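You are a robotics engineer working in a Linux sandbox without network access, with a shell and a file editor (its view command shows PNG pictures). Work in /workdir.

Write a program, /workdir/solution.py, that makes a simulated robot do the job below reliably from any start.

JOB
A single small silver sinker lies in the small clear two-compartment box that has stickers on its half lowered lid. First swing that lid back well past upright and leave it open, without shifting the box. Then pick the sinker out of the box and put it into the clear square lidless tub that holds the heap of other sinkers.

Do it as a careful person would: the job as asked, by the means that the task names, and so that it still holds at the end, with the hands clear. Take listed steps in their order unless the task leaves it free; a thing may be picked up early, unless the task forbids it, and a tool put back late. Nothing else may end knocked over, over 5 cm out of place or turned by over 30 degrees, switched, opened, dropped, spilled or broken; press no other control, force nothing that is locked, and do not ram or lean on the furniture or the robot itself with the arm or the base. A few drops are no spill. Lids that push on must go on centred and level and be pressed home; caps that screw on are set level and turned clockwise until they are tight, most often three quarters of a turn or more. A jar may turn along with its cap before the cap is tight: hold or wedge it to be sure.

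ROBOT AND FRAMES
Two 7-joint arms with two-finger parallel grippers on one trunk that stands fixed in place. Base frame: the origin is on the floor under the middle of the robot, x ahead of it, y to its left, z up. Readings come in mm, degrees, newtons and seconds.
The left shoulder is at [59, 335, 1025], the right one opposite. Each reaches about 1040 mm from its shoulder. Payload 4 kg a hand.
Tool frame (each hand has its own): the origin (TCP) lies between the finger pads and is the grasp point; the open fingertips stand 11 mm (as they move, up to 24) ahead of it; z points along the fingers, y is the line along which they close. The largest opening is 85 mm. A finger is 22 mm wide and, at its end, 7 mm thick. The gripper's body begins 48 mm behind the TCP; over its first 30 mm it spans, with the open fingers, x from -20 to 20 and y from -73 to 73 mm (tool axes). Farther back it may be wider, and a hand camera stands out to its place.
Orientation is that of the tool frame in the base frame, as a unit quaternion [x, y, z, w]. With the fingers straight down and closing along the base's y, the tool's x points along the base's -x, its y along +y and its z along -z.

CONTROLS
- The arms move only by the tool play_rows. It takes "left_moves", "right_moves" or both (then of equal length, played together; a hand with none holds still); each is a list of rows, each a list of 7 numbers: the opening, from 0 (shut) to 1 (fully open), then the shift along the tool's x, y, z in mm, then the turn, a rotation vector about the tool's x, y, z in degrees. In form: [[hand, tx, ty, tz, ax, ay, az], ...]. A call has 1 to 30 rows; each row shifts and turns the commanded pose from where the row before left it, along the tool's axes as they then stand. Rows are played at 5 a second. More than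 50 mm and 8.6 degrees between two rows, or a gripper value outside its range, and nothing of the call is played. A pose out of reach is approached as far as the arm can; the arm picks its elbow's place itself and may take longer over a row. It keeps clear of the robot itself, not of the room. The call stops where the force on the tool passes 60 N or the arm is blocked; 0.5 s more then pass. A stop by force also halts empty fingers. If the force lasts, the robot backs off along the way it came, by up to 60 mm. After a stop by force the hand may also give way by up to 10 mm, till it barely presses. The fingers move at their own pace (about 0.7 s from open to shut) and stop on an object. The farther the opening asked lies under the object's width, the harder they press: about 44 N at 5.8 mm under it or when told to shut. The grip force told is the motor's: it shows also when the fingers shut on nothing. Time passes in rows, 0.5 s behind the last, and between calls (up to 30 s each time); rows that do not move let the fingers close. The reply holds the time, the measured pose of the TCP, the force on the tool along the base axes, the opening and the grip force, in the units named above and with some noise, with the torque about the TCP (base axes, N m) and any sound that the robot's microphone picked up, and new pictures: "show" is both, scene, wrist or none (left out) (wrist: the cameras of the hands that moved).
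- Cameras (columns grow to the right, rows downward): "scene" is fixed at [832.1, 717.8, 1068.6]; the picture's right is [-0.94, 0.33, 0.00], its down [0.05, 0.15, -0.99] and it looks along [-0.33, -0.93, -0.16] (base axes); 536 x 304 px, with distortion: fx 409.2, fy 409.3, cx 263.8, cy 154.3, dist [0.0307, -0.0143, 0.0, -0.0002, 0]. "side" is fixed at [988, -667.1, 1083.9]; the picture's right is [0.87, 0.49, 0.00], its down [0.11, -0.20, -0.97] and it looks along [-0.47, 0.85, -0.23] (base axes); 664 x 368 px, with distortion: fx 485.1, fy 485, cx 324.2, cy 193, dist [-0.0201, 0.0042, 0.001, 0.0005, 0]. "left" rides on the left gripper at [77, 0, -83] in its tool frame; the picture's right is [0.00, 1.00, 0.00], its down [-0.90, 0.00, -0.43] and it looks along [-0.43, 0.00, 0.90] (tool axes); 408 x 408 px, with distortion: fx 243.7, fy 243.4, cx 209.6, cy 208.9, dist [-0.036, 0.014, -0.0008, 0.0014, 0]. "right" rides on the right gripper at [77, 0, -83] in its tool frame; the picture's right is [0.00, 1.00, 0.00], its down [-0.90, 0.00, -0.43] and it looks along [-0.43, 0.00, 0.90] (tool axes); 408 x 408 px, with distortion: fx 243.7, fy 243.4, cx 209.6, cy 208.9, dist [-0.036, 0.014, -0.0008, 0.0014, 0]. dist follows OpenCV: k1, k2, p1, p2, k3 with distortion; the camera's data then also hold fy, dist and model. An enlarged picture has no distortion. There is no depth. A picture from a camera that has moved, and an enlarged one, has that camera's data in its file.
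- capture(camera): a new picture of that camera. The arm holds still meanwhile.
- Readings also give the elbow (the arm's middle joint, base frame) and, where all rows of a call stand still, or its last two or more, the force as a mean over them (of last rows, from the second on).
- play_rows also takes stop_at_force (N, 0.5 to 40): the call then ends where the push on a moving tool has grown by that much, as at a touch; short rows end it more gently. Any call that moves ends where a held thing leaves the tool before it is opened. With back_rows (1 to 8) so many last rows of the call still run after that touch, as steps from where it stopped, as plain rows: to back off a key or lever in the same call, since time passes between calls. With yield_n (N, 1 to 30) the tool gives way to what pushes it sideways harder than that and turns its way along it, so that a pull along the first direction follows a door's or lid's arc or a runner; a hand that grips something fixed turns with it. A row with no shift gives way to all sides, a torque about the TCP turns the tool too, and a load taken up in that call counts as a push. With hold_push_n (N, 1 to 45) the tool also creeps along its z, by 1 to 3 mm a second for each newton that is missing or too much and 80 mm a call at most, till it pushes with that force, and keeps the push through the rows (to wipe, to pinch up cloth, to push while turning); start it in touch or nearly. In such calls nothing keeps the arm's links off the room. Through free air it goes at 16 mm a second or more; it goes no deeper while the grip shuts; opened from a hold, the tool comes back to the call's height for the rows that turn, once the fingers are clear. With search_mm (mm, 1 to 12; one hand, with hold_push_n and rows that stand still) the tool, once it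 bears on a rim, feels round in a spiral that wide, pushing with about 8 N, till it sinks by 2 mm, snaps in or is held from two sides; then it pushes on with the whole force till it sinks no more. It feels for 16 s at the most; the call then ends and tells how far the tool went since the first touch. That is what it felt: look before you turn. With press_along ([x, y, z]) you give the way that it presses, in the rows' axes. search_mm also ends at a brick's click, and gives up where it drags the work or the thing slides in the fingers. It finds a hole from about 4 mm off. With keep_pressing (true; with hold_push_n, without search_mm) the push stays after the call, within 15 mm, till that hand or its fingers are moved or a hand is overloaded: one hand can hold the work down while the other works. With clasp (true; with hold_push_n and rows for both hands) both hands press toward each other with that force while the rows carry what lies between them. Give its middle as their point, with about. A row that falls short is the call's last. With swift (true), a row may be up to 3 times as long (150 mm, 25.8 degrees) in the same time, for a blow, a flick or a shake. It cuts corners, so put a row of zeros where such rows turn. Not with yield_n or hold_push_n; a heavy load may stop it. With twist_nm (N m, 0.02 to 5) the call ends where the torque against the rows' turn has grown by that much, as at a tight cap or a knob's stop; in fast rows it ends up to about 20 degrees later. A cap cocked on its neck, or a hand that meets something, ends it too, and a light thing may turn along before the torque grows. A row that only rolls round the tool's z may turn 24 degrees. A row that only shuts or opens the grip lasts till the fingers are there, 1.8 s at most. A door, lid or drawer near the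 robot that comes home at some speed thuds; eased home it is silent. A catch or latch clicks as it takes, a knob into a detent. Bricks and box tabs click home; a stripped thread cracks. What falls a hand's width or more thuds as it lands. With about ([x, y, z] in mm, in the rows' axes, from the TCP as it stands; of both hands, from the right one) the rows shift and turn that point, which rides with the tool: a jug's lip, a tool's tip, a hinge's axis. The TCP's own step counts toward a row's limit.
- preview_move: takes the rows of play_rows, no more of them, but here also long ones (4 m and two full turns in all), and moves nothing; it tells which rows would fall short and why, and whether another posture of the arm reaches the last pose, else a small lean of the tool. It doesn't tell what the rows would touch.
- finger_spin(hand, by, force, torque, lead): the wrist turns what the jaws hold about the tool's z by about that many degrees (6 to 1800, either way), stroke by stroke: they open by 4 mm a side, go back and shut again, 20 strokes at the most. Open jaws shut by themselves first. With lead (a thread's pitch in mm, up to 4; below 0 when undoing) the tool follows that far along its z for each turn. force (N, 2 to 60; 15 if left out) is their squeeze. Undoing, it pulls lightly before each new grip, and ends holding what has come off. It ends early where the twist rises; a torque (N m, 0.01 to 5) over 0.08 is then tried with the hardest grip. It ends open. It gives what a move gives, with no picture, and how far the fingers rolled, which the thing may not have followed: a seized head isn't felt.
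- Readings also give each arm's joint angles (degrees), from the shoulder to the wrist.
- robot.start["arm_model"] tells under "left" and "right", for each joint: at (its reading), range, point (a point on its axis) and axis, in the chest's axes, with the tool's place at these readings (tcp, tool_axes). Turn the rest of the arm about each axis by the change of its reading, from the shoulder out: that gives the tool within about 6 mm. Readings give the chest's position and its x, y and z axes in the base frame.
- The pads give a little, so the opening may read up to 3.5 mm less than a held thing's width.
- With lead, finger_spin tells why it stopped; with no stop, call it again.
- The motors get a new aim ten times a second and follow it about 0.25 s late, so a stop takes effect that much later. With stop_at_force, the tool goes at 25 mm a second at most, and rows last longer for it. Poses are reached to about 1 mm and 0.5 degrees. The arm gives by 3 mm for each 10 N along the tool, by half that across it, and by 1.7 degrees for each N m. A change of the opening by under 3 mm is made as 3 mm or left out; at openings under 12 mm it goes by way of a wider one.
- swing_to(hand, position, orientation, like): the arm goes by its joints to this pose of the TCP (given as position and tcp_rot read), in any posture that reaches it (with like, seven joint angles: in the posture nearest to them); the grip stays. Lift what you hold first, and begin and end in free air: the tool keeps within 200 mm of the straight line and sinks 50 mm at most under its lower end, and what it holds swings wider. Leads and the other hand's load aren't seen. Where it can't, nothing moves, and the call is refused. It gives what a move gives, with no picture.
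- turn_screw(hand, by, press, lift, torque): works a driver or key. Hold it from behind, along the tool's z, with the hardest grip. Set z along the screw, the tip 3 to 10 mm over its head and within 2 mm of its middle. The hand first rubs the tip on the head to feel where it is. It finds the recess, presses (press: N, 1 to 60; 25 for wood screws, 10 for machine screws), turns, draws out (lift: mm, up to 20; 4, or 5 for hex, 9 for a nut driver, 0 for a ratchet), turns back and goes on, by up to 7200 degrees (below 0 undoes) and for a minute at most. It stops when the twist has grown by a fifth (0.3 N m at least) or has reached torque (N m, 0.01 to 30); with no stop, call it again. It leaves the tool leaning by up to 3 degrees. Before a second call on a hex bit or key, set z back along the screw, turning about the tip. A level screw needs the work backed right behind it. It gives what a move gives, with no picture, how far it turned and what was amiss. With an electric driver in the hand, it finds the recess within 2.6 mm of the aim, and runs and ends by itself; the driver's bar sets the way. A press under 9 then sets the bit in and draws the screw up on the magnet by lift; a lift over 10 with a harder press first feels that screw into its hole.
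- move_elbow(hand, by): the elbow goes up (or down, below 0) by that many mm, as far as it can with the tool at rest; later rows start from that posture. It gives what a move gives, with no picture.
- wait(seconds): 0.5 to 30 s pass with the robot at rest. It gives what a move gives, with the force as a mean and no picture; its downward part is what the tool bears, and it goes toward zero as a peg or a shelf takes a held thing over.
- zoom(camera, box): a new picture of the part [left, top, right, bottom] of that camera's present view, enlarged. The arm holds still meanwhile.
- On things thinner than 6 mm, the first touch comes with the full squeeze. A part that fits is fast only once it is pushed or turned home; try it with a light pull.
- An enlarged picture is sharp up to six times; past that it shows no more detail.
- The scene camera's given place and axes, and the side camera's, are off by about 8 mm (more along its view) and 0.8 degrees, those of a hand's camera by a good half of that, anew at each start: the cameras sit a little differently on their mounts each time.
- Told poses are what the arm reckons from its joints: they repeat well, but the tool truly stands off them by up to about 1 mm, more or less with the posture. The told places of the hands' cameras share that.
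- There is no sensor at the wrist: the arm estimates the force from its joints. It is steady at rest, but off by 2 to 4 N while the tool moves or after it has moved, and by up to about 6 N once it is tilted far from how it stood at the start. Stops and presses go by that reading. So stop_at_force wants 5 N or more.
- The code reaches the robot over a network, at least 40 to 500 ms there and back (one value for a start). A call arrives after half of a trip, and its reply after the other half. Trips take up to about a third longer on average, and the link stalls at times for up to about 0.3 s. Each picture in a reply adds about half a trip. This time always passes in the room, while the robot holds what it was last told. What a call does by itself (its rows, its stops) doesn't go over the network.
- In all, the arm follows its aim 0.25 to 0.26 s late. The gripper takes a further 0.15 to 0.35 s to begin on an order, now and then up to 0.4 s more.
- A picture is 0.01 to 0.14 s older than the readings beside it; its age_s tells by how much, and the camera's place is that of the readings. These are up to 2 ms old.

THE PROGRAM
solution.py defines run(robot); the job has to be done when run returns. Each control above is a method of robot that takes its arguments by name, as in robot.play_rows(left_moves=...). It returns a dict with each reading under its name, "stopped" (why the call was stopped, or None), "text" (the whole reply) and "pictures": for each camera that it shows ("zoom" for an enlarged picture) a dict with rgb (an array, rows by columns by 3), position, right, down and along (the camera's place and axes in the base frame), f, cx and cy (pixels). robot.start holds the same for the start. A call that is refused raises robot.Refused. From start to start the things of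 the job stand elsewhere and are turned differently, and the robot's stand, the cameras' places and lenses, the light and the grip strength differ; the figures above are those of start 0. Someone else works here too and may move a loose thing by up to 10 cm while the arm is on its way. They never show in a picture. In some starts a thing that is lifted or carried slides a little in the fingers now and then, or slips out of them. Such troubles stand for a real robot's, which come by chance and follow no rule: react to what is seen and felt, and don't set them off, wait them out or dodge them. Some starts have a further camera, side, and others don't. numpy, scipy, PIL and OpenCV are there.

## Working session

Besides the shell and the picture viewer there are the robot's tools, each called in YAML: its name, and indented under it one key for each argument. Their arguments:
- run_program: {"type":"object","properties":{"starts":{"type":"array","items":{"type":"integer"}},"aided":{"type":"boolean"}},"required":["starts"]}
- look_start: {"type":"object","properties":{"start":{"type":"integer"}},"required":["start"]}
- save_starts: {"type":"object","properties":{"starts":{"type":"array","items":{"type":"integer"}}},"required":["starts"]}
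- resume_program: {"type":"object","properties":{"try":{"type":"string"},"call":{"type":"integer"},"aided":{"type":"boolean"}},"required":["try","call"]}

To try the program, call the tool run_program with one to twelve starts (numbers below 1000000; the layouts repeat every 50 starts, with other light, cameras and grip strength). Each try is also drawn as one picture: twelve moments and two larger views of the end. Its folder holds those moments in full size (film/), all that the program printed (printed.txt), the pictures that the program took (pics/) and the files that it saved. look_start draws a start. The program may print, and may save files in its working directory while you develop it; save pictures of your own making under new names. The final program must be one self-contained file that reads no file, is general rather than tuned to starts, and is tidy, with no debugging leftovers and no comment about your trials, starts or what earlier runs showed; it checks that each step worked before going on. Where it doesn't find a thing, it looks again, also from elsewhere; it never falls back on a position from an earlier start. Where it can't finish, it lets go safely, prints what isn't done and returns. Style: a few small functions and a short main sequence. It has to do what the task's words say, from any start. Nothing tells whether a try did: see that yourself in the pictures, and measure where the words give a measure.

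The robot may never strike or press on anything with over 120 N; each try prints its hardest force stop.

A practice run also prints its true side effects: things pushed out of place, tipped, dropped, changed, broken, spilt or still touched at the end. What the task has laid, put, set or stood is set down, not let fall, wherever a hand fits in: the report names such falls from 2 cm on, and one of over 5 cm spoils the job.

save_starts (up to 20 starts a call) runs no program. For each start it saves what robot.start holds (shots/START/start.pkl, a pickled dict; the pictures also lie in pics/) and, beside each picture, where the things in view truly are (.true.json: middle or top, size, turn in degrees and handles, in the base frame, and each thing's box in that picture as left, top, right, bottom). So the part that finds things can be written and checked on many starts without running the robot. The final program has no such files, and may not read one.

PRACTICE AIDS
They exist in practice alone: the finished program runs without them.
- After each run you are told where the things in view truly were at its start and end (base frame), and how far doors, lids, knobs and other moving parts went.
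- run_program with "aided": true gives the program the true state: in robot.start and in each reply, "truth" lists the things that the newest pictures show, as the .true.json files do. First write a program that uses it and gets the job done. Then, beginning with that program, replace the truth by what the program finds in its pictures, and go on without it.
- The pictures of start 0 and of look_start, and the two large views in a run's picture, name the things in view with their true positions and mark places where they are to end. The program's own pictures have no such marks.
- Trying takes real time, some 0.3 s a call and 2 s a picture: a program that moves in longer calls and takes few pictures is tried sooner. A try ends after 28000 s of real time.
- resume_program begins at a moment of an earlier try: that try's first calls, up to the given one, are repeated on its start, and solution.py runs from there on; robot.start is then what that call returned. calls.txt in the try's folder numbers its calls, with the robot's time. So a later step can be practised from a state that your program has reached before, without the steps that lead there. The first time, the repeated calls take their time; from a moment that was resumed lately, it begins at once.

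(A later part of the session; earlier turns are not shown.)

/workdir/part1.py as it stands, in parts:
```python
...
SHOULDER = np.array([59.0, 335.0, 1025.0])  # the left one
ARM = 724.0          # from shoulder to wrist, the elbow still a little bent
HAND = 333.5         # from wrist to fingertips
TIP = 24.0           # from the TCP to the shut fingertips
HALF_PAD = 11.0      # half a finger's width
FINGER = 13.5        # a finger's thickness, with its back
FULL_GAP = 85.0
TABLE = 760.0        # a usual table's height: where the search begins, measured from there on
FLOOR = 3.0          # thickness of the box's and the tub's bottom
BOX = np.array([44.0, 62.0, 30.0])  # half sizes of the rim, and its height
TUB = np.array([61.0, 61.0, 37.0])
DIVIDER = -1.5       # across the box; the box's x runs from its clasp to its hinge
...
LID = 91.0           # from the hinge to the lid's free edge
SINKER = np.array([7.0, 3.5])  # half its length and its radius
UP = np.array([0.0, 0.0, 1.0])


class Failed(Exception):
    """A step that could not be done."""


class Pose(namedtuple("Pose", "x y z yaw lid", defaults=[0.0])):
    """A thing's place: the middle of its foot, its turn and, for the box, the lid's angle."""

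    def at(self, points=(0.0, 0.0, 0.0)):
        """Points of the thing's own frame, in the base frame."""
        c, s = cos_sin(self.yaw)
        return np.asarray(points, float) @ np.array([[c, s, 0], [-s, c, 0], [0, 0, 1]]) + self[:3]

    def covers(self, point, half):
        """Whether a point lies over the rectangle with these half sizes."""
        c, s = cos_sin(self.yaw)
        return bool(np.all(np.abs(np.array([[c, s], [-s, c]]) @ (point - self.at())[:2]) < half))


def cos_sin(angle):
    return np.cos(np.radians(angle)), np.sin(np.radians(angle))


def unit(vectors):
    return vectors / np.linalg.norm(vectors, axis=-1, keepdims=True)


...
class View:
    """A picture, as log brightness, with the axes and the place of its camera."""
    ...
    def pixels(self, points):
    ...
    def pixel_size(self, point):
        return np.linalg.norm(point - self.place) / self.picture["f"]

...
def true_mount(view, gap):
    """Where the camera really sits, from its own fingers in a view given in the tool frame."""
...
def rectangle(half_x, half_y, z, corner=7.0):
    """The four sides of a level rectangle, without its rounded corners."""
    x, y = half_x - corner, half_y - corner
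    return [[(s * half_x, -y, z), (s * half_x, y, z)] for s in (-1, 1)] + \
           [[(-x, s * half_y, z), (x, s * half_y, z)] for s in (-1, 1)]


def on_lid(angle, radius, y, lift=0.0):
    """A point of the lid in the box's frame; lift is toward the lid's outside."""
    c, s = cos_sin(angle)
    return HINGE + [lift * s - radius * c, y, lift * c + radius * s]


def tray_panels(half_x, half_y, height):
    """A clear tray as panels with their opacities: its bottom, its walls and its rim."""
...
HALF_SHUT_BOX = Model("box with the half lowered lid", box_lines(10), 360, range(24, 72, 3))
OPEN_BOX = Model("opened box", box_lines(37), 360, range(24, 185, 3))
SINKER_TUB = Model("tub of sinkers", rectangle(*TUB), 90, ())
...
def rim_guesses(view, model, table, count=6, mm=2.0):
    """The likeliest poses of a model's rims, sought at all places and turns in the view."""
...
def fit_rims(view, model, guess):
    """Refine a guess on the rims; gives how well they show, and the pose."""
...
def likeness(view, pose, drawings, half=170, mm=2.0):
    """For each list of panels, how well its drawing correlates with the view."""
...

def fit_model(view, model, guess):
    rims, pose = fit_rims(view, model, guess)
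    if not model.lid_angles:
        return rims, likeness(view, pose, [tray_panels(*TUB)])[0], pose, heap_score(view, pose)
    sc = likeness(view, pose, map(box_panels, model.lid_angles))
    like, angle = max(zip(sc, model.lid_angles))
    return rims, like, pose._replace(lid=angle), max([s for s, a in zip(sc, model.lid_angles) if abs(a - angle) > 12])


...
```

```bash
cd /workdir; python3 - <<'E'
s=open('part1.py').read()
a=s.index("def fit_model(")
s=s[:a]+'''def glitter(view, tub):
    """How much fine detail the tub's floor shows: the mark of its heap."""
    _, plan = view.plan(tub.at((FLOOR + SINKER[1]) * UP), 24, 1.0)
    detail = np.abs(plan - cv2.blur(plan, (9, 9)))
    return float(np.median(np.nan_to_num(detail)))


def judge(view, model, guess):
    """Fit a model near a guess; gives how well its rims show, its likeness and its pose."""
    rims, pose = fit_rims(view, model, guess)
    if not model.lid_angles:
        return rims, likeness(view, pose, [tray_panels(*TUB)])[0], pose
    like, angle = max(zip(likeness(view, pose, map(box_panels, model.lid_angles)), model.lid_angles))
    return rims, like, pose._replace(lid=angle)


def sight(view, model, table):
    """The best match for a model anywhere in the view: its quality and its pose."""
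    matches = [(0.0, Pose(0, 0, table, 0))]
    for guess in rim_guesses(view, model, table):
        rims, like, pose = judge(view, model, guess)
        if model.lid_angles or glitter(view, pose) > 0.012:
            matches.append((rims * like, pose._replace(yaw=(pose.yaw + 180) % 360 - 180)))
    return max(matches)


# ---------------------------------------------------------------- the sinker

def sinker_spots(view, middle, half, mm=0.5):
    """Sinker-shaped spots with dark sides and a glint round middle, the best first."""
    points, plan = view.plan(middle + SINKER[1] * UP, half + 14, mm)
    seen = np.isfinite(plan)
    grey = np.uint8(np.where(seen, plan, 0) * 45)
    odd = (np.where(seen, plan, 0) - cv2.medianBlur(grey, 41) / 45).astype(np.float32)
    marks = np.tanh(np.abs(odd) / 0.15)
    x, y = np.mgrid[-24:25, -24:25] * mm
    scores = []
    for yaw in range(0, 180, 10):
        c, s = cos_sin(yaw)
        along, across = c * x + s * y, c * y - s * x
        inside, near, far = (np.float32(np.hypot(along / a, across / b) < 1) for a, b in SINKER + [[-0.3], [0.8], [3.5]])
        scores.append(cv2.filter2D(marks, -1, inside / inside.sum() - (far - near) / (far - near).sum()))
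    best = np.max(scores, 0)
    peaks = (best == maximum_filter(best, 21)) & (np.abs(points - middle)[..., :2].max(-1) <= half) & (best > 0.2)
    spots = []
    for i, j in np.argwhere(peaks):
        patch = odd[i - 10:i + 11, j - 10:j + 11]
        spots.append((best[i, j], Pose(*points[i, j, :2], middle[2], 10 * np.argmax([s[i, j] for s in scores])),
                      np.percentile(patch, 5), np.percentile(patch, 98)))
    return sorted(spots, reverse=True)
'''
open('part1.py','w').write(s)
E
cat > part2.py <<'E'


# ---------------------------------------------------------------- the hands

def tool_axes(azimuth, tilt):
    """Fingers down and tilted toward the azimuth, the jaws level, the camera on the upper side."""
    return Rotation.from_euler("ZYX", [azimuth, -tilt, 180], degrees=True).as_matrix()


def tip_over(point, azimuth, tilt):
    """Where the middle of the fingertips is when their lowest edge is at this point."""
    return point + tool_axes(azimuth, tilt) @ [HALF_PAD, 0, 0]


class Hand:
    """One arm. Its poses are given as the middle of the fingertips, an azimuth and a tilt."""

    def __init__(self, robot, name):
        self.robot, self.name, self.side = robot, name, 1 if name == "left" else -1
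        self.shoulder = SHOULDER * [1, self.side, 1]
        self.opening, self.holding = FULL_GAP, False
        self.read(robot.start)
        self.wide = robot.start["pictures"][name]
        self.camera_axes = self.axes.T @ np.column_stack([self.wide[k] for k in ("right", "down", "along")])
        self.camera_place = self.axes.T @ (self.wide["position"] - self.tcp)

    def read(self, reply):
        self.axes = Rotation.from_quat(reply[self.name + "_tcp_rot"]).as_matrix()
        self.tcp = np.array(reply[self.name + "_position"], float)
        self.tip = self.tcp + TIP * self.axes[:, 2]
        self.edge = self.tip - HALF_PAD * self.axes[:, 0]
        self.gap = reply[self.name + "_finger_gap"]
        self.tilt = np.degrees(np.arctan2(self.axes[2, 0], -self.axes[2, 2]))
        middle = -40 * self.side  # of the azimuths that the wrist can roll through
        self.azimuth = (np.degrees(np.arctan2(self.axes[0, 1], -self.axes[1, 1])) - middle + 180) % 360 - 180 + middle
        if self.holding and self.gap < SINKER[1]:
            self.holding = False
            raise Slipped("the sinker slipped from the fingers")

    def play(self, rows, **options):
        reply = self.robot.play_rows(**{self.name + "_moves": [[self.opening / FULL_GAP, *row] for row in rows]}, **options)
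        self.read(reply)
        return reply["stopped"]

    def follow(self, poses, step=30.0, **options):
        """Pass through poses (x, y, z, azimuth, tilt) in straight lines; gives why it stopped, if it did."""
        rows, tcp, axes, last = [], self.tcp, self.axes, np.r_[self.tip, self.azimuth, self.tilt]
        for pose in poses:
            count = int(max(np.linalg.norm((pose - last)[:3]) / step, np.linalg.norm((pose - last)[3:]) / 7)) + 1
            for between in np.linspace(last, pose, count + 1)[1:]:
                turned = tool_axes(*between[3:])
                shifted = between[:3] - TIP * turned[:, 2]
                rows.append(np.r_[axes.T @ (shifted - tcp), Rotation.from_matrix(axes.T @ turned).as_rotvec(True)].tolist())
                tcp, axes = shifted, turned
            last = pose
        for first in range(0, len(rows), 30):
            stopped = self.play(rows[first:first + 30], **options)
            if stopped:
                return stopped
        return None

    def go(self, tip, azimuth=None, tilt=None, step=30.0):
        """Move through free air."""
        pose = np.r_[tip, self.azimuth if azimuth is None else azimuth, self.tilt if tilt is None else tilt]
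        stopped = self.follow([pose], step)
        if stopped and "held thing" in stopped:
            stopped = self.follow([pose], step)
        if stopped or np.linalg.norm(self.tip - tip) > 12:
            raise Failed(f"the {self.name} hand could not get to {np.round(tip)}")

    def feel_down(self, height):
        """Sink until the fingers touch something at about this height; gives whether they did."""
        pose = np.r_[self.tip - (self.edge[2] - height + 12) * UP, self.azimuth, self.tilt]
        for force in (5, 7, 9):  # a light touch can also be the force reading's own drift
            if not self.follow([pose], 1.5, stop_at_force=force):
                return False
            if self.edge[2] < height + 3:
                return self.edge[2] > height - 4
        return False

    def grip(self, opening):
        self.opening = opening
        self.play([[0.0] * 6] * 2)

    def reaches(self, tip, azimuth, tilt):
        return np.linalg.norm(tip - HAND * tool_axes(azimuth, tilt)[:, 2] - self.shoulder) < ARM

    def least_tilt(self, tip, azimuth, least=0):
        return next((t for t in range(least, 70) if self.reaches(tip, azimuth, t)), 70)

    def bearing(self, point):
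        return np.degrees(np.arctan2(*(point - self.shoulder)[1::-1]))

    def view(self, picture):
        return View(picture, self.axes @ self.camera_axes, self.tcp + self.axes @ self.camera_place)

    def look(self, point=None, half=0.0):
        """A new view; with a point, an enlarged one of that many mm round it."""
        self.read(self.robot.wait(seconds=0.5))
        if point is None:
            return self.view(self.robot.capture(camera=self.name)["pictures"][self.name])
        wide, size = self.view(self.wide), np.array(self.wide["rgb"].shape[1::-1])
        reach = int(np.clip(half / wide.pixel_size(point), size.min() / 10, size.min() / 2))
        middle = np.clip(wide.pixels(point), reach, size - reach).astype(int)
        box = np.r_[middle - reach, middle + reach].tolist()
        return self.view(self.robot.zoom(camera=self.name, box=box)["pictures"]["zoom"])

    def face(self, point, distance, azimuth=None, tilt=25):
        """Bring the camera to that distance from the point, which then shows clear of the fingers."""
        azimuth = self.bearing(point) if azimuth is None else azimuth
        offset = self.camera_place + distance * self.camera_axes @ unit(np.array([0, -0.2, 1])) - [0, 0, TIP]
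        while tilt < 60 and not self.reaches(point - tool_axes(azimuth, tilt) @ offset, azimuth, tilt):
            tilt += 2
        self.go(point - tool_axes(azimuth, tilt) @ offset, azimuth, tilt)

    def calibrate(self, view):
        """Correct the camera's place on the hand from a view of the fingers; gives whether that worked."""
        place, sharpness = true_mount(View(view.picture, self.camera_axes, self.camera_place), self.gap)
        if sharpness > 0.45:
            self.camera_place = place
        return sharpness > 0.45

    def rise(self, height):
        if self.edge[2] < height:
            tip = self.tip + (height - self.edge[2]) * UP
            self.go(tip, tilt=max(self.tilt, self.least_tilt(tip, self.azimuth)), step=10)

    def park(self):
        self.go(self.shoulder + [420, 0, 0], 0, 25)


# ---------------------------------------------------------------- looking for things

def survey(hands):
    """Calibrate both cameras and get a first sight of the box and the tub."""
    best = {model.name: (0.0, None) for model in (HALF_SHUT_BOX, SINKER_TUB)}
    calibrated = set()
    for x, y in ((540, 180), (640, 150), (450, 150), (560, 400)):
        for hand in hands:
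            hand.go([x, hand.side * y, TABLE + 270], 0, 35)
            view = hand.look()
            if hand not in calibrated and hand.calibrate(view):
                calibrated.add(hand)
            for model in (HALF_SHUT_BOX, SINKER_TUB):
                match = sight(hand.view(view.picture), model, TABLE)
                best[model.name] = max(best[model.name], match, key=lambda m: m[0])
        if len(calibrated) == len(hands) and all(quality > SURE for quality, _ in best.values()):
            break
    if len(calibrated) < len(hands):
        raise Failed("a hand camera does not show its fingers")
    for name, (quality, _) in best.items():
        if quality < MAYBE:
            raise Failed(f"the {name} was not found")
    return [pose for _, pose in best.values()]


def find(hand, model, last):
    """Measure a thing from close by where it was last seen; if it isn't there, look round for it."""
    for dx, dy, distance in ((0, 0, CLOSE), (0, 0, 380), (-120, 0, 380), (0, 150, 380), (0, -150, 380), (120, 0, 380)):
        pose = last._replace(x=last.x + dx, y=last.y + dy)
        for _ in range(3):
            hand.face(pose.at(BOX[2] * UP), distance)
            looked_at, (quality, pose) = pose, sight(hand.look(), model, last.z)
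            if quality < MAYBE:
                break
            if quality > SURE and distance == CLOSE and np.linalg.norm(pose.at() - looked_at.at()) < 25:
                return pose
            distance = CLOSE
    raise Failed(f"the {model.name} was not found again")


def still_there(hand, model, pose):
    """The thing's pose as the hand sees it now, or None if it isn't where it was."""
    _, like, now = judge(hand.look(), model, pose)
    return now if like > ALIKE and np.linalg.norm(now.at() - pose.at()) < 8 else None


def sinker_near(hand, point, half):
    """The sinker within half mm of a point on a surface, or None."""
    spots = sinker_spots(hand.look(point, half + 16), point, half)
    return spots[0][1] if spots else None


# ---------------------------------------------------------------- the lid

def hold_box(hand, box):
    """Press the box down by its front rim, from the side; gives its pose."""
    hand.grip(0)
    for _ in range(4):
        box = find(hand, HALF_SHUT_BOX, box)
        azimuth, spot = box.yaw - hand.side * 60, box.at([-BOX[0], hand.side * 35, BOX[2]])
        hand.go(tip_over(spot + 70 * UP, azimuth, 45) - 30 * tool_axes(azimuth, 45)[:, 2], azimuth, 45)
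        seen = still_there(hand, HALF_SHUT_BOX, box)
        if seen:
            spot = seen.at([-BOX[0], hand.side * 35, BOX[2]])
            hand.go(tip_over(spot + 12 * UP, azimuth, 45), azimuth, 45)
            if still_there(hand, HALF_SHUT_BOX, seen) and hand.feel_down(spot[2]):
                seen = seen._replace(z=hand.edge[2] - BOX[2])
                hand.go(hand.tip - 4 * UP)
                return seen
        hand.rise(box.z + 130)
    raise Failed("the box could not be held down")


def swing_lid(hand, box):
    """Put the shut fingertips under the lid, beside its clasp, and lead it back; gives the box's pose."""
    azimuth, tilt = box.yaw - hand.side * 20, 45
    corners = np.array([(x, y, 0) for x in (-HALF_PAD, HALF_PAD) for y in (-7, 7)]) @ tool_axes(azimuth, tilt).T

    def under(angle, radius, lift):
        spot, outside = (box.at(on_lid(angle, radius, hand.side * 30, h)) for h in (lift, lift + 1))
        return np.r_[spot - (corners @ (outside - spot)).max() * (outside - spot), azimuth, tilt]

    hand.grip(0)
    viewpoint = box.at([-110, hand.side * 70, 160])
    hand.go(viewpoint, azimuth, tilt)
    for _ in range(3):
        start = under(box.lid, LID + 30, -12)
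        hand.go(start[:3], azimuth, tilt)
        arc = [under(box.lid, 74, -12)] + [under(a, 74, 4) for a in np.arange(box.lid, OPEN + 1, 4)]
        hand.follow(arc, stop_at_force=15)
        hand.go(hand.tip + 60 * unit(UP - hand.axes[:, 2]))
        hand.go(viewpoint, azimuth, 35)
        box = still_there(hand, OPEN_BOX, box) or box
        if box.lid > OPEN - 25:
            return box
    raise Failed("the lid could not be swung back")


def open_lid(holder, opener, box):
    opener.park()
    box = hold_box(holder, box)
    box = swing_lid(opener, box)
    holder.rise(box.z + 90)
    opener.park()
    return box


# ---------------------------------------------------------------- the sinker's way

def wall_points(box, tub):
    """Points all over the walls, the divider and the lid that the fingers must keep off."""
    def fence(pose, lines):
        tops = np.concatenate([np.linspace(a, b, 42) for a, b in lines])
        return pose.at(np.concatenate([tops * [1, 1, k] for k in np.linspace(0.15, 1, 7)]))

    divider = [(-BOX[0], DIVIDER, BOX[2]), (BOX[0], DIVIDER, BOX[2])]
    lid = [on_lid(box.lid, r, y) for r in np.linspace(0, LID, 16) for y in np.linspace(-BOX[1], BOX[1], 22)]
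    return np.concatenate([fence(box, rectangle(*BOX, 0) + [divider]), fence(tub, rectangle(*TUB, 0)), box.at(lid)])


Grasp = namedtuple("Grasp", "azimuth tilt opening offset")


def plan_grasp(hand, sinker, walls):
    """The hand's pose that tilts least and keeps off the walls; offset leads from sinker to fingertips."""
    options = []
    for azimuth in range(-90, 91, 10):
        tilt = hand.least_tilt(sinker.at(50 * UP), azimuth)
        axes, (c, s) = tool_axes(azimuth, tilt), cos_sin(tilt)
        skew = cos_sin(sinker.yaw - azimuth)
        opening = 2 * np.hypot(SINKER[0] * skew[1], SINKER[1] * skew[0]) + 10
        lead = np.clip((2.8 * c - 1.8) / max(s, 0.01), 1.5, 9)  # keeps the sinker within the tilted pads
        for aside in (0, -2.5, 2.5):
            offset = tip_over(np.r_[-lead * np.array(cos_sin(azimuth)), 0], azimuth, tilt) + aside * axes[:, 1]
            x, y, z = ((walls - sinker.at() - offset) @ axes).T
            knuckle = np.maximum(-z - 36, 0)
            room = np.max([np.abs(x) - HALF_PAD - np.minimum(knuckle, 9),
                           np.abs(y) - opening / 2 - FINGER - 2 * knuckle, z], 0).min() - 1.5
            cost = tilt + 6 * max(0, 4 - room) + 8 * abs(skew[1]) + abs(aside) + 0.01 * abs(azimuth + hand.side * 40)
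            options.append((cost, room, Grasp(azimuth, tilt, opening, offset)))
    _, room, grasp = min(options, key=lambda option: option[0])
    if room < -3 or grasp.tilt > 45:
        raise Failed("there is no room to grip the sinker where it lies")
    return grasp


def pick(hand, sinker, walls):
    """One try to grip the sinker and lift it; gives whether it is in the fingers."""
    grasp = plan_grasp(hand, sinker, walls)
    clear = sinker.z + TUB[2] + 8
    hand.grip(grasp.opening)
    hand.go(sinker.at(45 * UP) + grasp.offset, grasp.azimuth, grasp.tilt)
    seen = sinker_near(hand, sinker.at(), 12)
    if not seen or np.linalg.norm(seen.at() - sinker.at()) > 6:
        return False
    hand.go(seen.at(45 * UP) + grasp.offset, grasp.azimuth, grasp.tilt)
    hand.go(seen.at(11 * UP) + grasp.offset, grasp.azimuth, grasp.tilt, step=8)
    if hand.feel_down(seen.z):
        seen = seen._replace(z=hand.edge[2])
        hand.go(hand.tip + 1.2 * UP)
        seen = sinker_near(hand, seen.at(), 5)
        for _ in range(3 if seen else 0):
            target = seen.at(0.8 * UP) + grasp.offset
            if np.all(np.abs(target - hand.tip) < [0.9, 0.9, 0.45]):
                break
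            hand.go(target)
        if seen:
            hand.grip(0)
            hand.holding = 5 < hand.gap < 2 * SINKER[0] + 2
            if not hand.holding:
                hand.grip(grasp.opening)
    hand.rise(clear)
    return hand.holding


def deliver(hand, tub):
    """Carry the sinker low to the tub's middle and set it down on the heap."""
    for _ in range(4):
        azimuth = hand.bearing(tub.at())
        over = tub.at((TUB[2] + 9) * UP)
        tilt = hand.least_tilt(over + 20 * UP, azimuth, 20)
        hand.go(tip_over(over, azimuth, tilt), azimuth, tilt, step=15)
        seen = still_there(hand, SINKER_TUB, tub)
        if seen:
            heap = seen.at((FLOOR + 2 * SINKER[1] + 2) * UP)
            hand.follow([np.r_[tip_over(heap, azimuth, tilt), azimuth, tilt]], 5, stop_at_force=9)
            if hand.edge[2] < heap[2] + 6 and still_there(hand, SINKER_TUB, seen):
                hand.holding = False
                hand.grip(20)
                hand.rise(over[2] + 30)
                return
            hand.rise(over[2])
        tub = find(hand, SINKER_TUB, tub)
    raise Failed("the sinker could not be set down in the tub")


def move_sinker(hand, box, tub):
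    for _ in range(6):
        tub = find(hand, SINKER_TUB, tub)
        box = find(hand, OPEN_BOX, box)
        sinker = sinker_near(hand, box.at(FLOOR * UP), BOX[1])
        try:
            if sinker and pick(hand, sinker, wall_points(box, tub)):
                return deliver(hand, tub)
        except Slipped as why:
            print(why, hand.tip)
            hand.look()
            hand.face(np.r_[hand.tip[:2], box.z], CLOSE)
            hand.look()
            hand.look(np.r_[hand.tip[:2], box.z], 110)
    raise Failed("the sinker could not be picked up")


def run(robot):
    hands = Hand(robot, "left"), Hand(robot, "right")
    try:
        box, tub = survey(hands)
        picker, opener = sorted(hands, key=lambda hand: max(
            np.linalg.norm(thing.at() - hand.shoulder) for thing in (box, tub)))
        box = open_lid(picker, opener, box)
        move_sinker(picker, box, tub)
        print("Done")
    except (Failed, robot.Refused) as why:
        print("Not done:", why)
    for hand in hands:
        hand.rise(TABLE + 130)
        hand.park()
E
python3 - <<'E'
s=open('/workdir/part1.py').read()
s=s.replace('''UP = np.array([0.0, 0.0, 1.0])
''','''UP = np.array([0.0, 0.0, 1.0])

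OPEN = 160.0         # how far the lid is swung
CLOSE = 240.0        # the camera's distance for measuring
SURE, MAYBE = 0.4, 0.15  # qualities of a sighting: to rely on, and worth a closer look
ALIKE = 0.5          # likeness of a thing that is where it was expected
''').replace('''class Pose(''','''class Slipped(Failed):
    """The sinker left the fingers before it was set down."""


class Pose(''')
open('/workdir/part1.py','w').write(s)
E
cat > devlog.py <<'E'


# ======== development logging
import pickle as _pk
np.set_printoptions(suppress=True, precision=1, linewidth=200)
_LOG = []; _T = {}; _S = {}
_NAMES = {'labelled sorting box lid': 'lid', 'labelled sorting box': 'box', 'spare sinker': 'sinker', 'sinker tub': 'tub'}
class _Spy:
    def __init__(s, robot): s._r = robot; s.start = robot.start; s.Refused = robot.Refused
    def __getattr__(s, k):
        f = getattr(s._r, k)
        def g(**kw):
            r = f(**kw)
            if 'time' in r: _S['t'] = r['time']
            if r.get('pictures') and 'truth' in r:
                _T.clear(); _T.update({_NAMES[t['name']]: t for t in r['truth'] if t['name'] in _NAMES})
            if r.get('stopped'): print('      stop:', r['stopped'][:90], r.get('time'))
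            return r
        return g
def _tr():
    return ' '.join('%s%s/%s' % (k, [int(x) for x in t['centre']], t.get('now', t.get('yaw'))) for k, t in _T.items())
def _fmt(o):
    if isinstance(o, Grasp): return 'Grasp(%d,%d,%.1f,%s)' % o
    if isinstance(o, Pose): return str(np.array(o))
    if isinstance(o, (tuple, list)): return '(' + ', '.join(map(_fmt, o)) + ')'
    if isinstance(o, (float, np.floating)): return '%.2f' % o
    return str(o)
import sys as _sys
_look = Hand.look
def _look2(self, *a):
    v = _look(self, *a)
    fr = _sys._getframe(1); tag = fr.f_code.co_name + '<' + fr.f_back.f_code.co_name + '<' + fr.f_back.f_back.f_code.co_name
    tag = '<'.join(x for x in tag.split('<') if x != '_w')
    _LOG.append(dict(tag=tag, side=self.name, pic=v.picture, axes=self.axes, tcp=self.tcp, cam_axes=self.camera_axes, cam_place=self.camera_place, gap=self.gap, truth=dict(_T), args=a))
    print('  #%d %s %s t=%s edge %s az %.0f tilt %.0f gap %.1f | %s' % (len(_LOG) - 1, self.name[0], tag, _S.get('t'), self.edge, self.azimuth, self.tilt, self.gap, _tr()))
    return v
Hand.look = _look2
def _wrap(name, show=lambda a, r: _fmt(r), cond=lambda: True, owner=None):
    f = getattr(owner, name) if owner else globals()[name]
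    def _w(*a, **k):
        r = f(*a, **k)
        if _sys._getframe(1).f_code.co_name != 'sight': print('     ', name, show(a, r))
        return r
    if owner: setattr(owner, name, _w)
    else: globals()[name] = _w
_wrap('sight', lambda a, r: a[1].name[:6] + ' ' + _fmt(r)); _wrap('judge'); _wrap('true_mount'); _wrap('plan_grasp')
_wrap('sinker_spots', lambda a, r: _fmt(r[:3])); _wrap('pick'); _wrap('feel_down', lambda a, r: '%s expected %.1f at %s' % (r, a[1], a[0].edge), owner=Hand)
_wrap('grip', lambda a, r: 'to %.1f gap %.1f edge %s' % (a[1], a[0].gap, a[0].edge), owner=Hand)
_run = run
def run(robot):
    try: _run(_Spy(robot))
    finally: _pk.dump(_LOG, open('log.pkl', 'wb'))
    print(' ' * 3000)
E
cat part1.py part2.py devlog.py > solution.py; python3 -c "import solution"
```

```text
(no output)
```

run_program:
  starts: [34,1]
  aided: true

```text
start 34: the program ran to its end; ended at 146 s after 90 calls; force stops 0; side effects: spare sinker is still touched; picture: runs/007_start34/film.png
truly, at the start (base frame, mm): labelled sorting box lid middle [817.0, 120.0, 826.0], turned to 44.9 degrees (shut 0.0, open 182.0); spare sinker middle [800.0, 87.0, 767.0], turned -90.0 degrees; sinker tub middle [771.0, -287.0, 778.0], turned 72.0 degrees; sinker middle [722.0, -290.0, 767.0], turned 111.0 degrees; sinker middle [730.0, -268.0, 767.0], turned 61.0 degrees; sinker middle [743.0, -289.0, 767.0], turned 84.0 degrees; sinker middle [739.0, -303.0, 767.0], turned -32.0 degrees; sinker middle [750.0, -264.0, 767.0], turned -75.0 degrees; sinker middle [751.0, -283.0, 767.0], turned -91.0 degrees; sinker middle [759.0, -262.0, 767.0], turned -95.0 degrees; sinker middle [749.0, -315.0, 767.0], turned 32.0 degrees; sinker middle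 [761.0, -282.0, 767.0], turned 57.0 degrees; sinker middle [758.0, -296.0, 767.0], turned -27.0 degrees; sinker middle [770.0, -263.0, 767.0], turned -123.0 degrees; sinker middle [754.0, -328.0, 767.0], turned -51.0 degrees; sinker middle [765.0, -308.0, 767.0], turned 13.0 degrees
truly, at the end (base frame, mm): labelled sorting box lid middle [890.0, 119.0, 804.0], turned to 156.2 degrees (shut 0.0, open 182.0); spare sinker middle [471.0, -335.0, 1023.0], turned -90.0 degrees; sinker tub middle [771.0, -287.0, 778.0], turned 72.0 degrees; sinker middle [722.0, -290.0, 767.0], turned 111.0 degrees; sinker middle [728.0, -308.0, 767.0], turned -56.0 degrees; sinker middle [727.0, -281.0, 767.0], turned 142.0 degrees; sinker middle [735.0, -322.0, 767.0], turned -40.0 degrees; sinker middle [730.0, -268.0, 767.0], turned 61.0 degrees; sinker middle [739.0, -303.0, 767.0], turned -32.0 degrees; sinker middle [743.0, -289.0, 767.0], turned 84.0 degrees; sinker middle [741.0, -274.0, 767.0], turned -138.0 degrees; sinker middle [749.0, -315.0, 767.0], turned 32.0 degrees; sinker middle [754.0, -328.0, 767.0], turned -51.0 degrees; sinker middle [751.0, -283.0, 767.0], turned -91.0 degrees; sinker middle [750.0, -264.0, 767.0], turned -75.0 degrees; sinker middle [758.0, -296.0, 767.0], turned -27.0 degrees
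truly, parts that move: labelled sorting box lid turns from 0 (shut) to 182 (open) degrees: 44.9 at the start, 44.9 to 156.2 on the way, 156.2 at the end; pliers handle turns from 0 (shut) to 28 (open) degrees: 0 at the start, 0 to 0 on the way, 0 at the end; swivel box lid turns from 0 (shut) to 182 (open) degrees: -0 at the start, -0 to -0 on the way, -0 at the end; scale tare button slides from 0 (shut) to 2 (open) mm: -0 at the start, -0 to -0 on the way, -0 at the end

start 1: the program ran to its end; ended at 136 s after 79 calls; force stops 0; side effects: spare sinker is still touched; picture: runs/007_start1/film.png
truly, at the start (base frame, mm): labelled sorting box lid middle [717.0, 120.0, 826.0], turned to 44.9 degrees (shut 0.0, open 182.0); spare sinker middle [700.0, 87.0, 767.0], turned -90.0 degrees; sinker tub middle [679.0, -234.0, 778.0], turned 12.0 degrees; sinker middle [631.0, -220.0, 767.0], turned -100.0 degrees; sinker middle [640.0, -207.0, 767.0], turned -116.0 degrees; sinker middle [652.0, -193.0, 767.0], turned 51.0 degrees; sinker middle [635.0, -239.0, 767.0], turned -112.0 degrees; sinker middle [649.0, -215.0, 767.0], turned -93.0 degrees; sinker middle [644.0, -229.0, 767.0], turned -28.0 degrees; sinker middle [663.0, -193.0, 767.0], turned 82.0 degrees; sinker middle [645.0, -243.0, 767.0], turned -159.0 degrees; sinker middle [663.0, -211.0, 767.0], turned 24.0 degrees; sinker middle [648.0, -252.0, 767.0], turned -166.0 degrees; sinker middle [658.0, -239.0, 767.0], turned -47.0 degrees; sinker middle [665.0, -228.0, 767.0], turned -87.0 degrees; sinker middle [675.0, -189.0, 767.0], turned 0.0 degrees
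truly, at the end (base frame, mm): labelled sorting box lid middle [787.0, 119.0, 803.0], turned to 157.2 degrees (shut 0.0, open 182.0); spare sinker middle [474.0, -336.0, 1024.0], turned -180.0 degrees; sinker tub middle [679.0, -234.0, 778.0], turned 12.0 degrees; sinker middle [635.0, -239.0, 767.0], turned -112.0 degrees; sinker middle [651.0, -268.0, 767.0], turned -64.0 degrees; sinker middle [648.0, -252.0, 767.0], turned -166.0 degrees; sinker middle [631.0, -220.0, 767.0], turned -100.0 degrees; sinker middle [645.0, -243.0, 767.0], turned -159.0 degrees; sinker middle [644.0, -229.0, 767.0], turned -28.0 degrees; sinker middle [666.0, -278.0, 767.0], turned -63.0 degrees; sinker middle [662.0, -262.0, 767.0], turned 79.0 degrees; sinker middle [658.0, -239.0, 767.0], turned -47.0 degrees; sinker middle [640.0, -207.0, 767.0], turned -116.0 degrees; sinker middle [674.0, -266.0, 767.0], turned 40.0 degrees; sinker middle [649.0, -215.0, 767.0], turned -93.0 degrees; sinker middle [678.0, -277.0, 767.0], turned -115.0 degrees
truly, parts that move: labelled sorting box lid turns from 0 (shut) to 182 (open) degrees: 44.9 at the start, 44.9 to 157.2 on the way, 157.2 at the end; pliers handle turns from 0 (shut) to 28 (open) degrees: 0 at the start, 0 to 0 on the way, 0 at the end
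```

```bash
cd /workdir && ls && wc -l part1.py part2.py devlog.py && cat part1.py
```

```text
calib2.py
calib_dev.py
dev.py
devlog.py
geo.py
mont.py
part1.py
part2.py
pics
runs
shots
show.py
solution.py
start0
summ.py
t_find.py
v
  316 part1.py
  358 part2.py
   53 devlog.py
  727 total
"""Swing the sorting box's lid open, then move its one sinker into the tub of sinkers.

Lengths are in mm and angles in degrees. Everything is found with the hand cameras.
"""
from collections import namedtuple

import cv2
import numpy as np
from scipy.ndimage import map_coordinates, maximum_filter
from scipy.optimize import minimize
from scipy.spatial.transform import Rotation

SHOULDER = np.array([59.0, 335.0, 1025.0])  # the left one
ARM = 724.0          # from shoulder to wrist, the elbow still a little bent
HAND = 333.5         # from wrist to fingertips
TIP = 24.0           # from the TCP to the shut fingertips
HALF_PAD = 11.0      # half a finger's width
FINGER = 13.5        # a finger's thickness, with its back
FULL_GAP = 85.0

TABLE = 760.0        # a usual table's height: where the search begins, measured from there on
FLOOR = 3.0          # thickness of the box's and the tub's bottom
BOX = np.array([44.0, 62.0, 30.0])  # half sizes of the rim, and its height
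TUB = np.array([61.0, 61.0, 37.0])
DIVIDER = -1.5       # across the box; the box's x runs from its clasp to its hinge
HINGE = np.array([47.0, 0.0, BOX[2]])
LID = 91.0           # from the hinge to the lid's free edge
SINKER = np.array([7.0, 3.5])  # half its length and its radius
UP = np.array([0.0, 0.0, 1.0])

OPEN = 160.0         # how far the lid is swung
CLOSE = 240.0        # the camera's distance for measuring
SURE, MAYBE = 0.4, 0.15  # qualities of a sighting: to rely on, and worth a closer look
ALIKE = 0.5          # likeness of a thing that is where it was expected


class Failed(Exception):
    """A step that could not be done."""


class Slipped(Failed):
    """The sinker left the fingers before it was set down."""


class Pose(namedtuple("Pose", "x y z yaw lid", defaults=[0.0])):
    """A thing's place: the middle of its foot, its turn and, for the box, the lid's angle."""

    def at(self, points=(0.0, 0.0, 0.0)):
        """Points of the thing's own frame, in the base frame."""
        c, s = cos_sin(self.yaw)
        return np.asarray(points, float) @ np.array([[c, s, 0], [-s, c, 0], [0, 0, 1]]) + self[:3]

    def covers(self, point, half):
        """Whether a point lies over the rectangle with these half sizes."""
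        c, s = cos_sin(self.yaw)
        return bool(np.all(np.abs(np.array([[c, s], [-s, c]]) @ (point - self.at())[:2]) < half))


def cos_sin(angle):
    return np.cos(np.radians(angle)), np.sin(np.radians(angle))


def unit(vectors):
    return vectors / np.linalg.norm(vectors, axis=-1, keepdims=True)


def polish(score, start, steps):
    """Climb to the nearest peak of score; steps gives each variable's scale."""
    simplex = np.vstack([np.zeros(len(start)), np.eye(len(start))])
    best = minimize(lambda d: -score(start + d * steps), simplex[0], method="Nelder-Mead",
                    options={"initial_simplex": simplex, "xatol": 0.02, "fatol": 1e-4})
    return start + best.x * steps


# ---------------------------------------------------------------- pictures

class View:
    """A picture, as log brightness, with the axes and the place of its camera."""

    def __init__(self, picture, axes, place):
        self.picture, self.axes, self.place = picture, axes, place
        self.image = np.log(picture["rgb"].mean(2, dtype=np.float32) + 10)

    def pixels(self, points):
        seen = (points - self.place) @ self.axes
        x, y = (seen[..., i] / np.maximum(seen[..., 2], 1.0) for i in (0, 1))
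        k1, k2, p1, p2, _ = self.picture.get("dist", np.zeros(5))
        r = np.minimum(x * x + y * y, 4.0)
        k = 1 + r * (k1 + r * k2)
        x, y = x * k + 2 * p1 * x * y + p2 * (r + 2 * x * x), y * k + 2 * p2 * x * y + p1 * (r + 2 * y * y)
        f = self.picture["f"]
        return f * x + self.picture["cx"], self.picture.get("fy", f) * y + self.picture["cy"]

    def pixel_size(self, point):
        return np.linalg.norm(point - self.place) / self.picture["f"]

    def blurred(self, mm, point):
        """The picture smoothed over that many mm at that point."""
        return cv2.GaussianBlur(self.image, (0, 0), max(0.6, mm / self.pixel_size(point)))

    def sample(self, image, points):
        """The image's values at these points, NaN outside the picture."""
        u, v = self.pixels(points)
        return map_coordinates(image, [v, u], order=1, cval=np.nan)

    def plan(self, middle, half, mm):
        """The level square round middle as seen from above: its points and its image."""
        steps = np.arange(-half, half + mm / 2, mm)
        points = middle + np.stack(np.meshgrid(steps, steps, [0.0], indexing="ij"), -1)[:, :, 0]
        return points, self.sample(self.blurred(0.4 * mm, middle), points)


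def pad_edges(gap):
    """Points on the finger pads' sharp edges in the tool frame, and ways to their bright sides."""
    y = gap / 2
    end = TIP + 0.2 - 57.15 + np.sqrt(57.15 ** 2 - (y - 5) ** 2)  # the fingers swing on links
    edges = [((-11, y, end - 34), (-11, y, end - 7), (-1, 0, 0)),
             ((-6, y, end), (6, y, end), (0, 0, 1)),
             ((11, y + 1.4, end - 34), (11, y + 1.4, end - 7), (0, 1, 0)),
             ((11, y + 6.4, end - 34), (11, y + 6.4, end - 14), (0, -1, 0)),
             ((11, y + 2.8, end - 37.6), (11, y + 5.2, end - 37.6), (0, 0, 1))]
    return np.concatenate([np.linspace([a, n], [b, n], 10) * [1, side, 1]
                           for a, b, n in edges for side in (1, -1)]).transpose(1, 0, 2)


def true_mount(view, gap):
    """Where the camera really sits, from its own fingers in a view given in the tool frame."""
    points, bright = pad_edges(gap)
    image = view.blurred(0.3, points.mean(0))

    def sharpness(shift, width):
        edge = points - np.asarray(shift)[..., None, :]
        step = view.sample(image, edge + width * bright) - view.sample(image, edge - width * bright)
        return np.tanh(np.nan_to_num(step) / 0.6).mean(-1)

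    shifts = np.mgrid[-15:15.1:1.5, -15:15.1:1.5, -18:18.1:1.5].reshape(3, -1).T
    shift = polish(lambda s: sharpness(s, 0.7), shifts[sharpness(shifts, 1.5).argmax()], 0.7)
    return view.place + shift, sharpness(shift, 0.7)


# ---------------------------------------------------------------- the box and the tub

def rectangle(half_x, half_y, z, corner=7.0):
    """The four sides of a level rectangle, without its rounded corners."""
    x, y = half_x - corner, half_y - corner
    return [[(s * half_x, -y, z), (s * half_x, y, z)] for s in (-1, 1)] + \
           [[(-x, s * half_y, z), (x, s * half_y, z)] for s in (-1, 1)]


def on_lid(angle, radius, y, lift=0.0):
    """A point of the lid in the box's frame; lift is toward the lid's outside."""
    c, s = cos_sin(angle)
    return HINGE + [lift * s - radius * c, y, lift * c + radius * s]


def tray_panels(half_x, half_y, height):
    """A clear tray as panels with their opacities: its bottom, its walls and its rim."""
    ring = np.array([(-1, -1, 0), (-1, 1, 0), (1, 1, 0), (1, -1, 0)])
    foot = ring * [half_x, half_y, 0]
    outer, inner = (ring * [half_x + d, half_y + d, 0] + height * UP for d in (1.2, -1.2))
    return [(foot, 0.15)] + [([a[i - 1], a[i], b[i], b[i - 1]], opacity) for i in range(4)
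                             for a, b, opacity in ((foot, outer, 0.15), (inner, outer, 0.5))]


def box_panels(angle):
    """The box with its divider, and its lid, skirt and clasp at that angle."""
    x, y, z = BOX
    lid = [(3, -y), (3, y), (LID, y), (LID, -y)]
    return tray_panels(*BOX) + [
        ([(-x, DIVIDER, 0), (x, DIVIDER, 0), (x, DIVIDER, z), (-x, DIVIDER, z)], 0.15),
        ([(-x, DIVIDER - 1, z), (x, DIVIDER - 1, z), (x, DIVIDER + 1, z), (-x, DIVIDER + 1, z)], 0.5),
        ([on_lid(angle, *corner, 6) for corner in lid], 0.4),
        ([on_lid(angle, LID + 1, *corner) for corner in ((-11, -7), (11, -7), (11, 2), (-11, 2))], 0.9),
    ] + [([on_lid(angle, *lid[j], lift) for j, lift in ((i - 1, 0), (i, 0), (i, 6), (i - 1, 6))], 0.45)
         for i in range(4)]


def box_lines(back):
    """The front rim, and the side rims and the divider as far back as the lid leaves them free."""
    return rectangle(*BOX)[:1] + [[(-37, y, BOX[2]), (back, y, BOX[2])] for y in (-BOX[1], DIVIDER, BOX[1])]


Model = namedtuple("Model", "name rims turn lid_angles")
HALF_SHUT_BOX = Model("box with the half lowered lid", box_lines(10), 360, range(24, 72, 3))
OPEN_BOX = Model("opened box", box_lines(37), 360, range(24, 185, 3))
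SINKER_TUB = Model("tub of sinkers", rectangle(*TUB), 90, ())


def line_contrast(view, image, lines):
    """For points along each line, how much brighter they are than both of its sides."""
    points = np.linspace(lines[:, 0], lines[:, 1], 16, axis=1)
    across = unit(np.cross((lines[:, 1] - lines[:, 0])[:, None], points - view.place))
    across *= max(3.0, 2.5 * view.pixel_size(points.mean((0, 1))))
    middle, a, b = view.sample(image, np.stack([points, points + across, points - across]))
    return np.tanh((middle - 0.75 * np.maximum(a, b) - 0.25 * np.minimum(a, b)) / 0.25)


def all_there(contrast):
    """A score that is high only if each of the lines shows."""
    return np.exp(np.log(np.maximum(contrast, 0) + 0.05).mean(0))


def rim_guesses(view, model, table, count=6, mm=2.0):
    """The likeliest poses of a model's rims, sought at all places and turns in the view."""
    rims = np.array(model.rims, float)
    distance = (table - view.place[2]) / view.axes[2, 2]
    middle = view.place + distance * (view.axes[:, 2] - 0.3 * view.axes[:, 1])
    points, plan = view.plan(np.r_[middle[:2], table + rims[0, 0, 2]], mm * round(distance / mm), mm)
    size, guesses = plan.shape, []
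    for yaw in range(0, model.turn, 3):
        turn = cv2.getRotationMatrix2D(((size[0] - 1) / 2,) * 2, -yaw, 1)
        turned = cv2.warpAffine(plan, turn, size, borderValue=np.nan)
        ridges = [np.tanh(np.nan_to_num(turned - np.maximum(np.roll(turned, 2, i), np.roll(turned, -2, i))) / 0.2)
                  for i in (0, 1)]
        strips = []
        for a, b in rims[:, :, :2] / mm:
            length = np.abs(b - a).astype(int) + 1
            strip = cv2.blur(ridges[length.argmin()], tuple(length[::-1].tolist()))
            strips.append(np.roll(maximum_filter(strip, 2), -np.rint((a + b) / 2).astype(int), (0, 1)))
        score = all_there(np.array(strips))
        peak = np.array(np.unravel_index(score.argmax(), size))
        spot = Pose(*middle[:2], table, yaw).at(np.r_[(peak - (size[0] - 1) / 2) * mm, 0])
        guesses.append((score.max(), Pose(*spot, yaw)))
    kept = []
    for _, pose in sorted(guesses, reverse=True):
        if all(np.hypot(pose.x - k.x, pose.y - k.y) > 12 or 15 < abs(pose.yaw - k.yaw) < model.turn - 15 for k in kept):
            kept.append(pose)
    return kept[:count]


def fit_rims(view, model, guess):
    """Refine a guess on the rims; gives how well they show, and the pose."""
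    image = view.blurred(0.7, guess.at())

    def shown(v):
        return np.nan_to_num(line_contrast(view, image, Pose(*v).at(model.rims))).mean(1)

    best = polish(lambda v: shown(v).mean() - ((v[2] - guess.z) / 40) ** 2, np.array(guess[:4]), 1.5)
    return all_there(shown(best)), Pose(*best)


def likeness(view, pose, drawings, half=170, mm=2.0):
    """For each list of panels, how well its drawing correlates with the view."""
    middle = pose.at(BOX[2] * UP)
    _, plan = view.plan(middle, half, mm)
    seen, table = np.isfinite(plan), np.nanpercentile(plan, 35)
    plan = np.fmax(plan, table)  # dark things, such as fingers, count as bare table

    def detail(image):
        return cv2.GaussianBlur(image, (0, 0), 0.8) - cv2.GaussianBlur(image, (0, 0), 4)

    scores, plan = [], detail(plan)
    for panels in drawings:
        clear = np.ones_like(plan)
        for corners, opacity in panels:
            rays = pose.at(corners) - view.place
            spots = view.place + rays * (middle[2] - view.place[2]) / np.minimum(rays[:, 2:], -10)
            cover = np.zeros(plan.shape, np.uint8)
            cv2.fillConvexPoly(cover, np.int32(((spots - middle)[:, 1::-1] + half) / mm * 16 + 0.5), 255, cv2.LINE_8, 4)
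            clear *= 1 - cover * np.float32(opacity / 255)
        near = seen & (cv2.blur(clear, (7, 7)) < 0.999)
        a, b = detail(1 - clear)[near], plan[near]
        scores.append(float(a @ b / (np.linalg.norm(a) * np.linalg.norm(b) + 1e-9)))
    return scores


def glitter(view, tub):
    """How much fine detail the tub's floor shows: the mark of its heap."""
    _, plan = view.plan(tub.at((FLOOR + SINKER[1]) * UP), 24, 1.0)
    detail = np.abs(plan - cv2.blur(plan, (9, 9)))
    return float(np.median(np.nan_to_num(detail)))


def judge(view, model, guess):
    """Fit a model near a guess; gives how well its rims show, its likeness and its pose."""
    rims, pose = fit_rims(view, model, guess)
    if not model.lid_angles:
        return rims, likeness(view, pose, [tray_panels(*TUB)])[0], pose
    like, angle = max(zip(likeness(view, pose, map(box_panels, model.lid_angles)), model.lid_angles))
    return rims, like, pose._replace(lid=angle)


def sight(view, model, table):
    """The best match for a model anywhere in the view: its quality and its pose."""
    matches = [(0.0, Pose(0, 0, table, 0))]
    for guess in rim_guesses(view, model, table):
        rims, like, pose = judge(view, model, guess)
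        if model.lid_angles or glitter(view, pose) > 0.012:
            matches.append((rims * like, pose._replace(yaw=(pose.yaw + 180) % 360 - 180)))
    return max(matches)


# ---------------------------------------------------------------- the sinker

def sinker_spots(view, middle, half, mm=0.5):
    """Sinker-shaped spots with dark sides and a glint round middle, the best first."""
    points, plan = view.plan(middle + SINKER[1] * UP, half + 14, mm)
    seen = np.isfinite(plan)
    grey = np.uint8(np.where(seen, plan, 0) * 45)
    odd = (np.where(seen, plan, 0) - cv2.medianBlur(grey, 41) / 45).astype(np.float32)
    marks = np.tanh(np.abs(odd) / 0.15)
    x, y = np.mgrid[-24:25, -24:25] * mm
    scores = []
    for yaw in range(0, 180, 10):
        c, s = cos_sin(yaw)
        along, across = c * x + s * y, c * y - s * x
        inside, near, far = (np.float32(np.hypot(along / a, across / b) < 1) for a, b in SINKER + [[-0.3], [0.8], [3.5]])
        scores.append(cv2.filter2D(marks, -1, inside / inside.sum() - (far - near) / (far - near).sum()))
    best = np.max(scores, 0)
    peaks = (best == maximum_filter(best, 21)) & (np.abs(points - middle)[..., :2].max(-1) <= half) & (best > 0.2)
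    spots = []
    for i, j in np.argwhere(peaks):
        patch = odd[i - 10:i + 11, j - 10:j + 11]
        spots.append((best[i, j], Pose(*points[i, j, :2], middle[2], 10 * np.argmax([s[i, j] for s in scores])),
                      np.percentile(patch, 5), np.percentile(patch, 98)))
    return sorted(spots, reverse=True)
```

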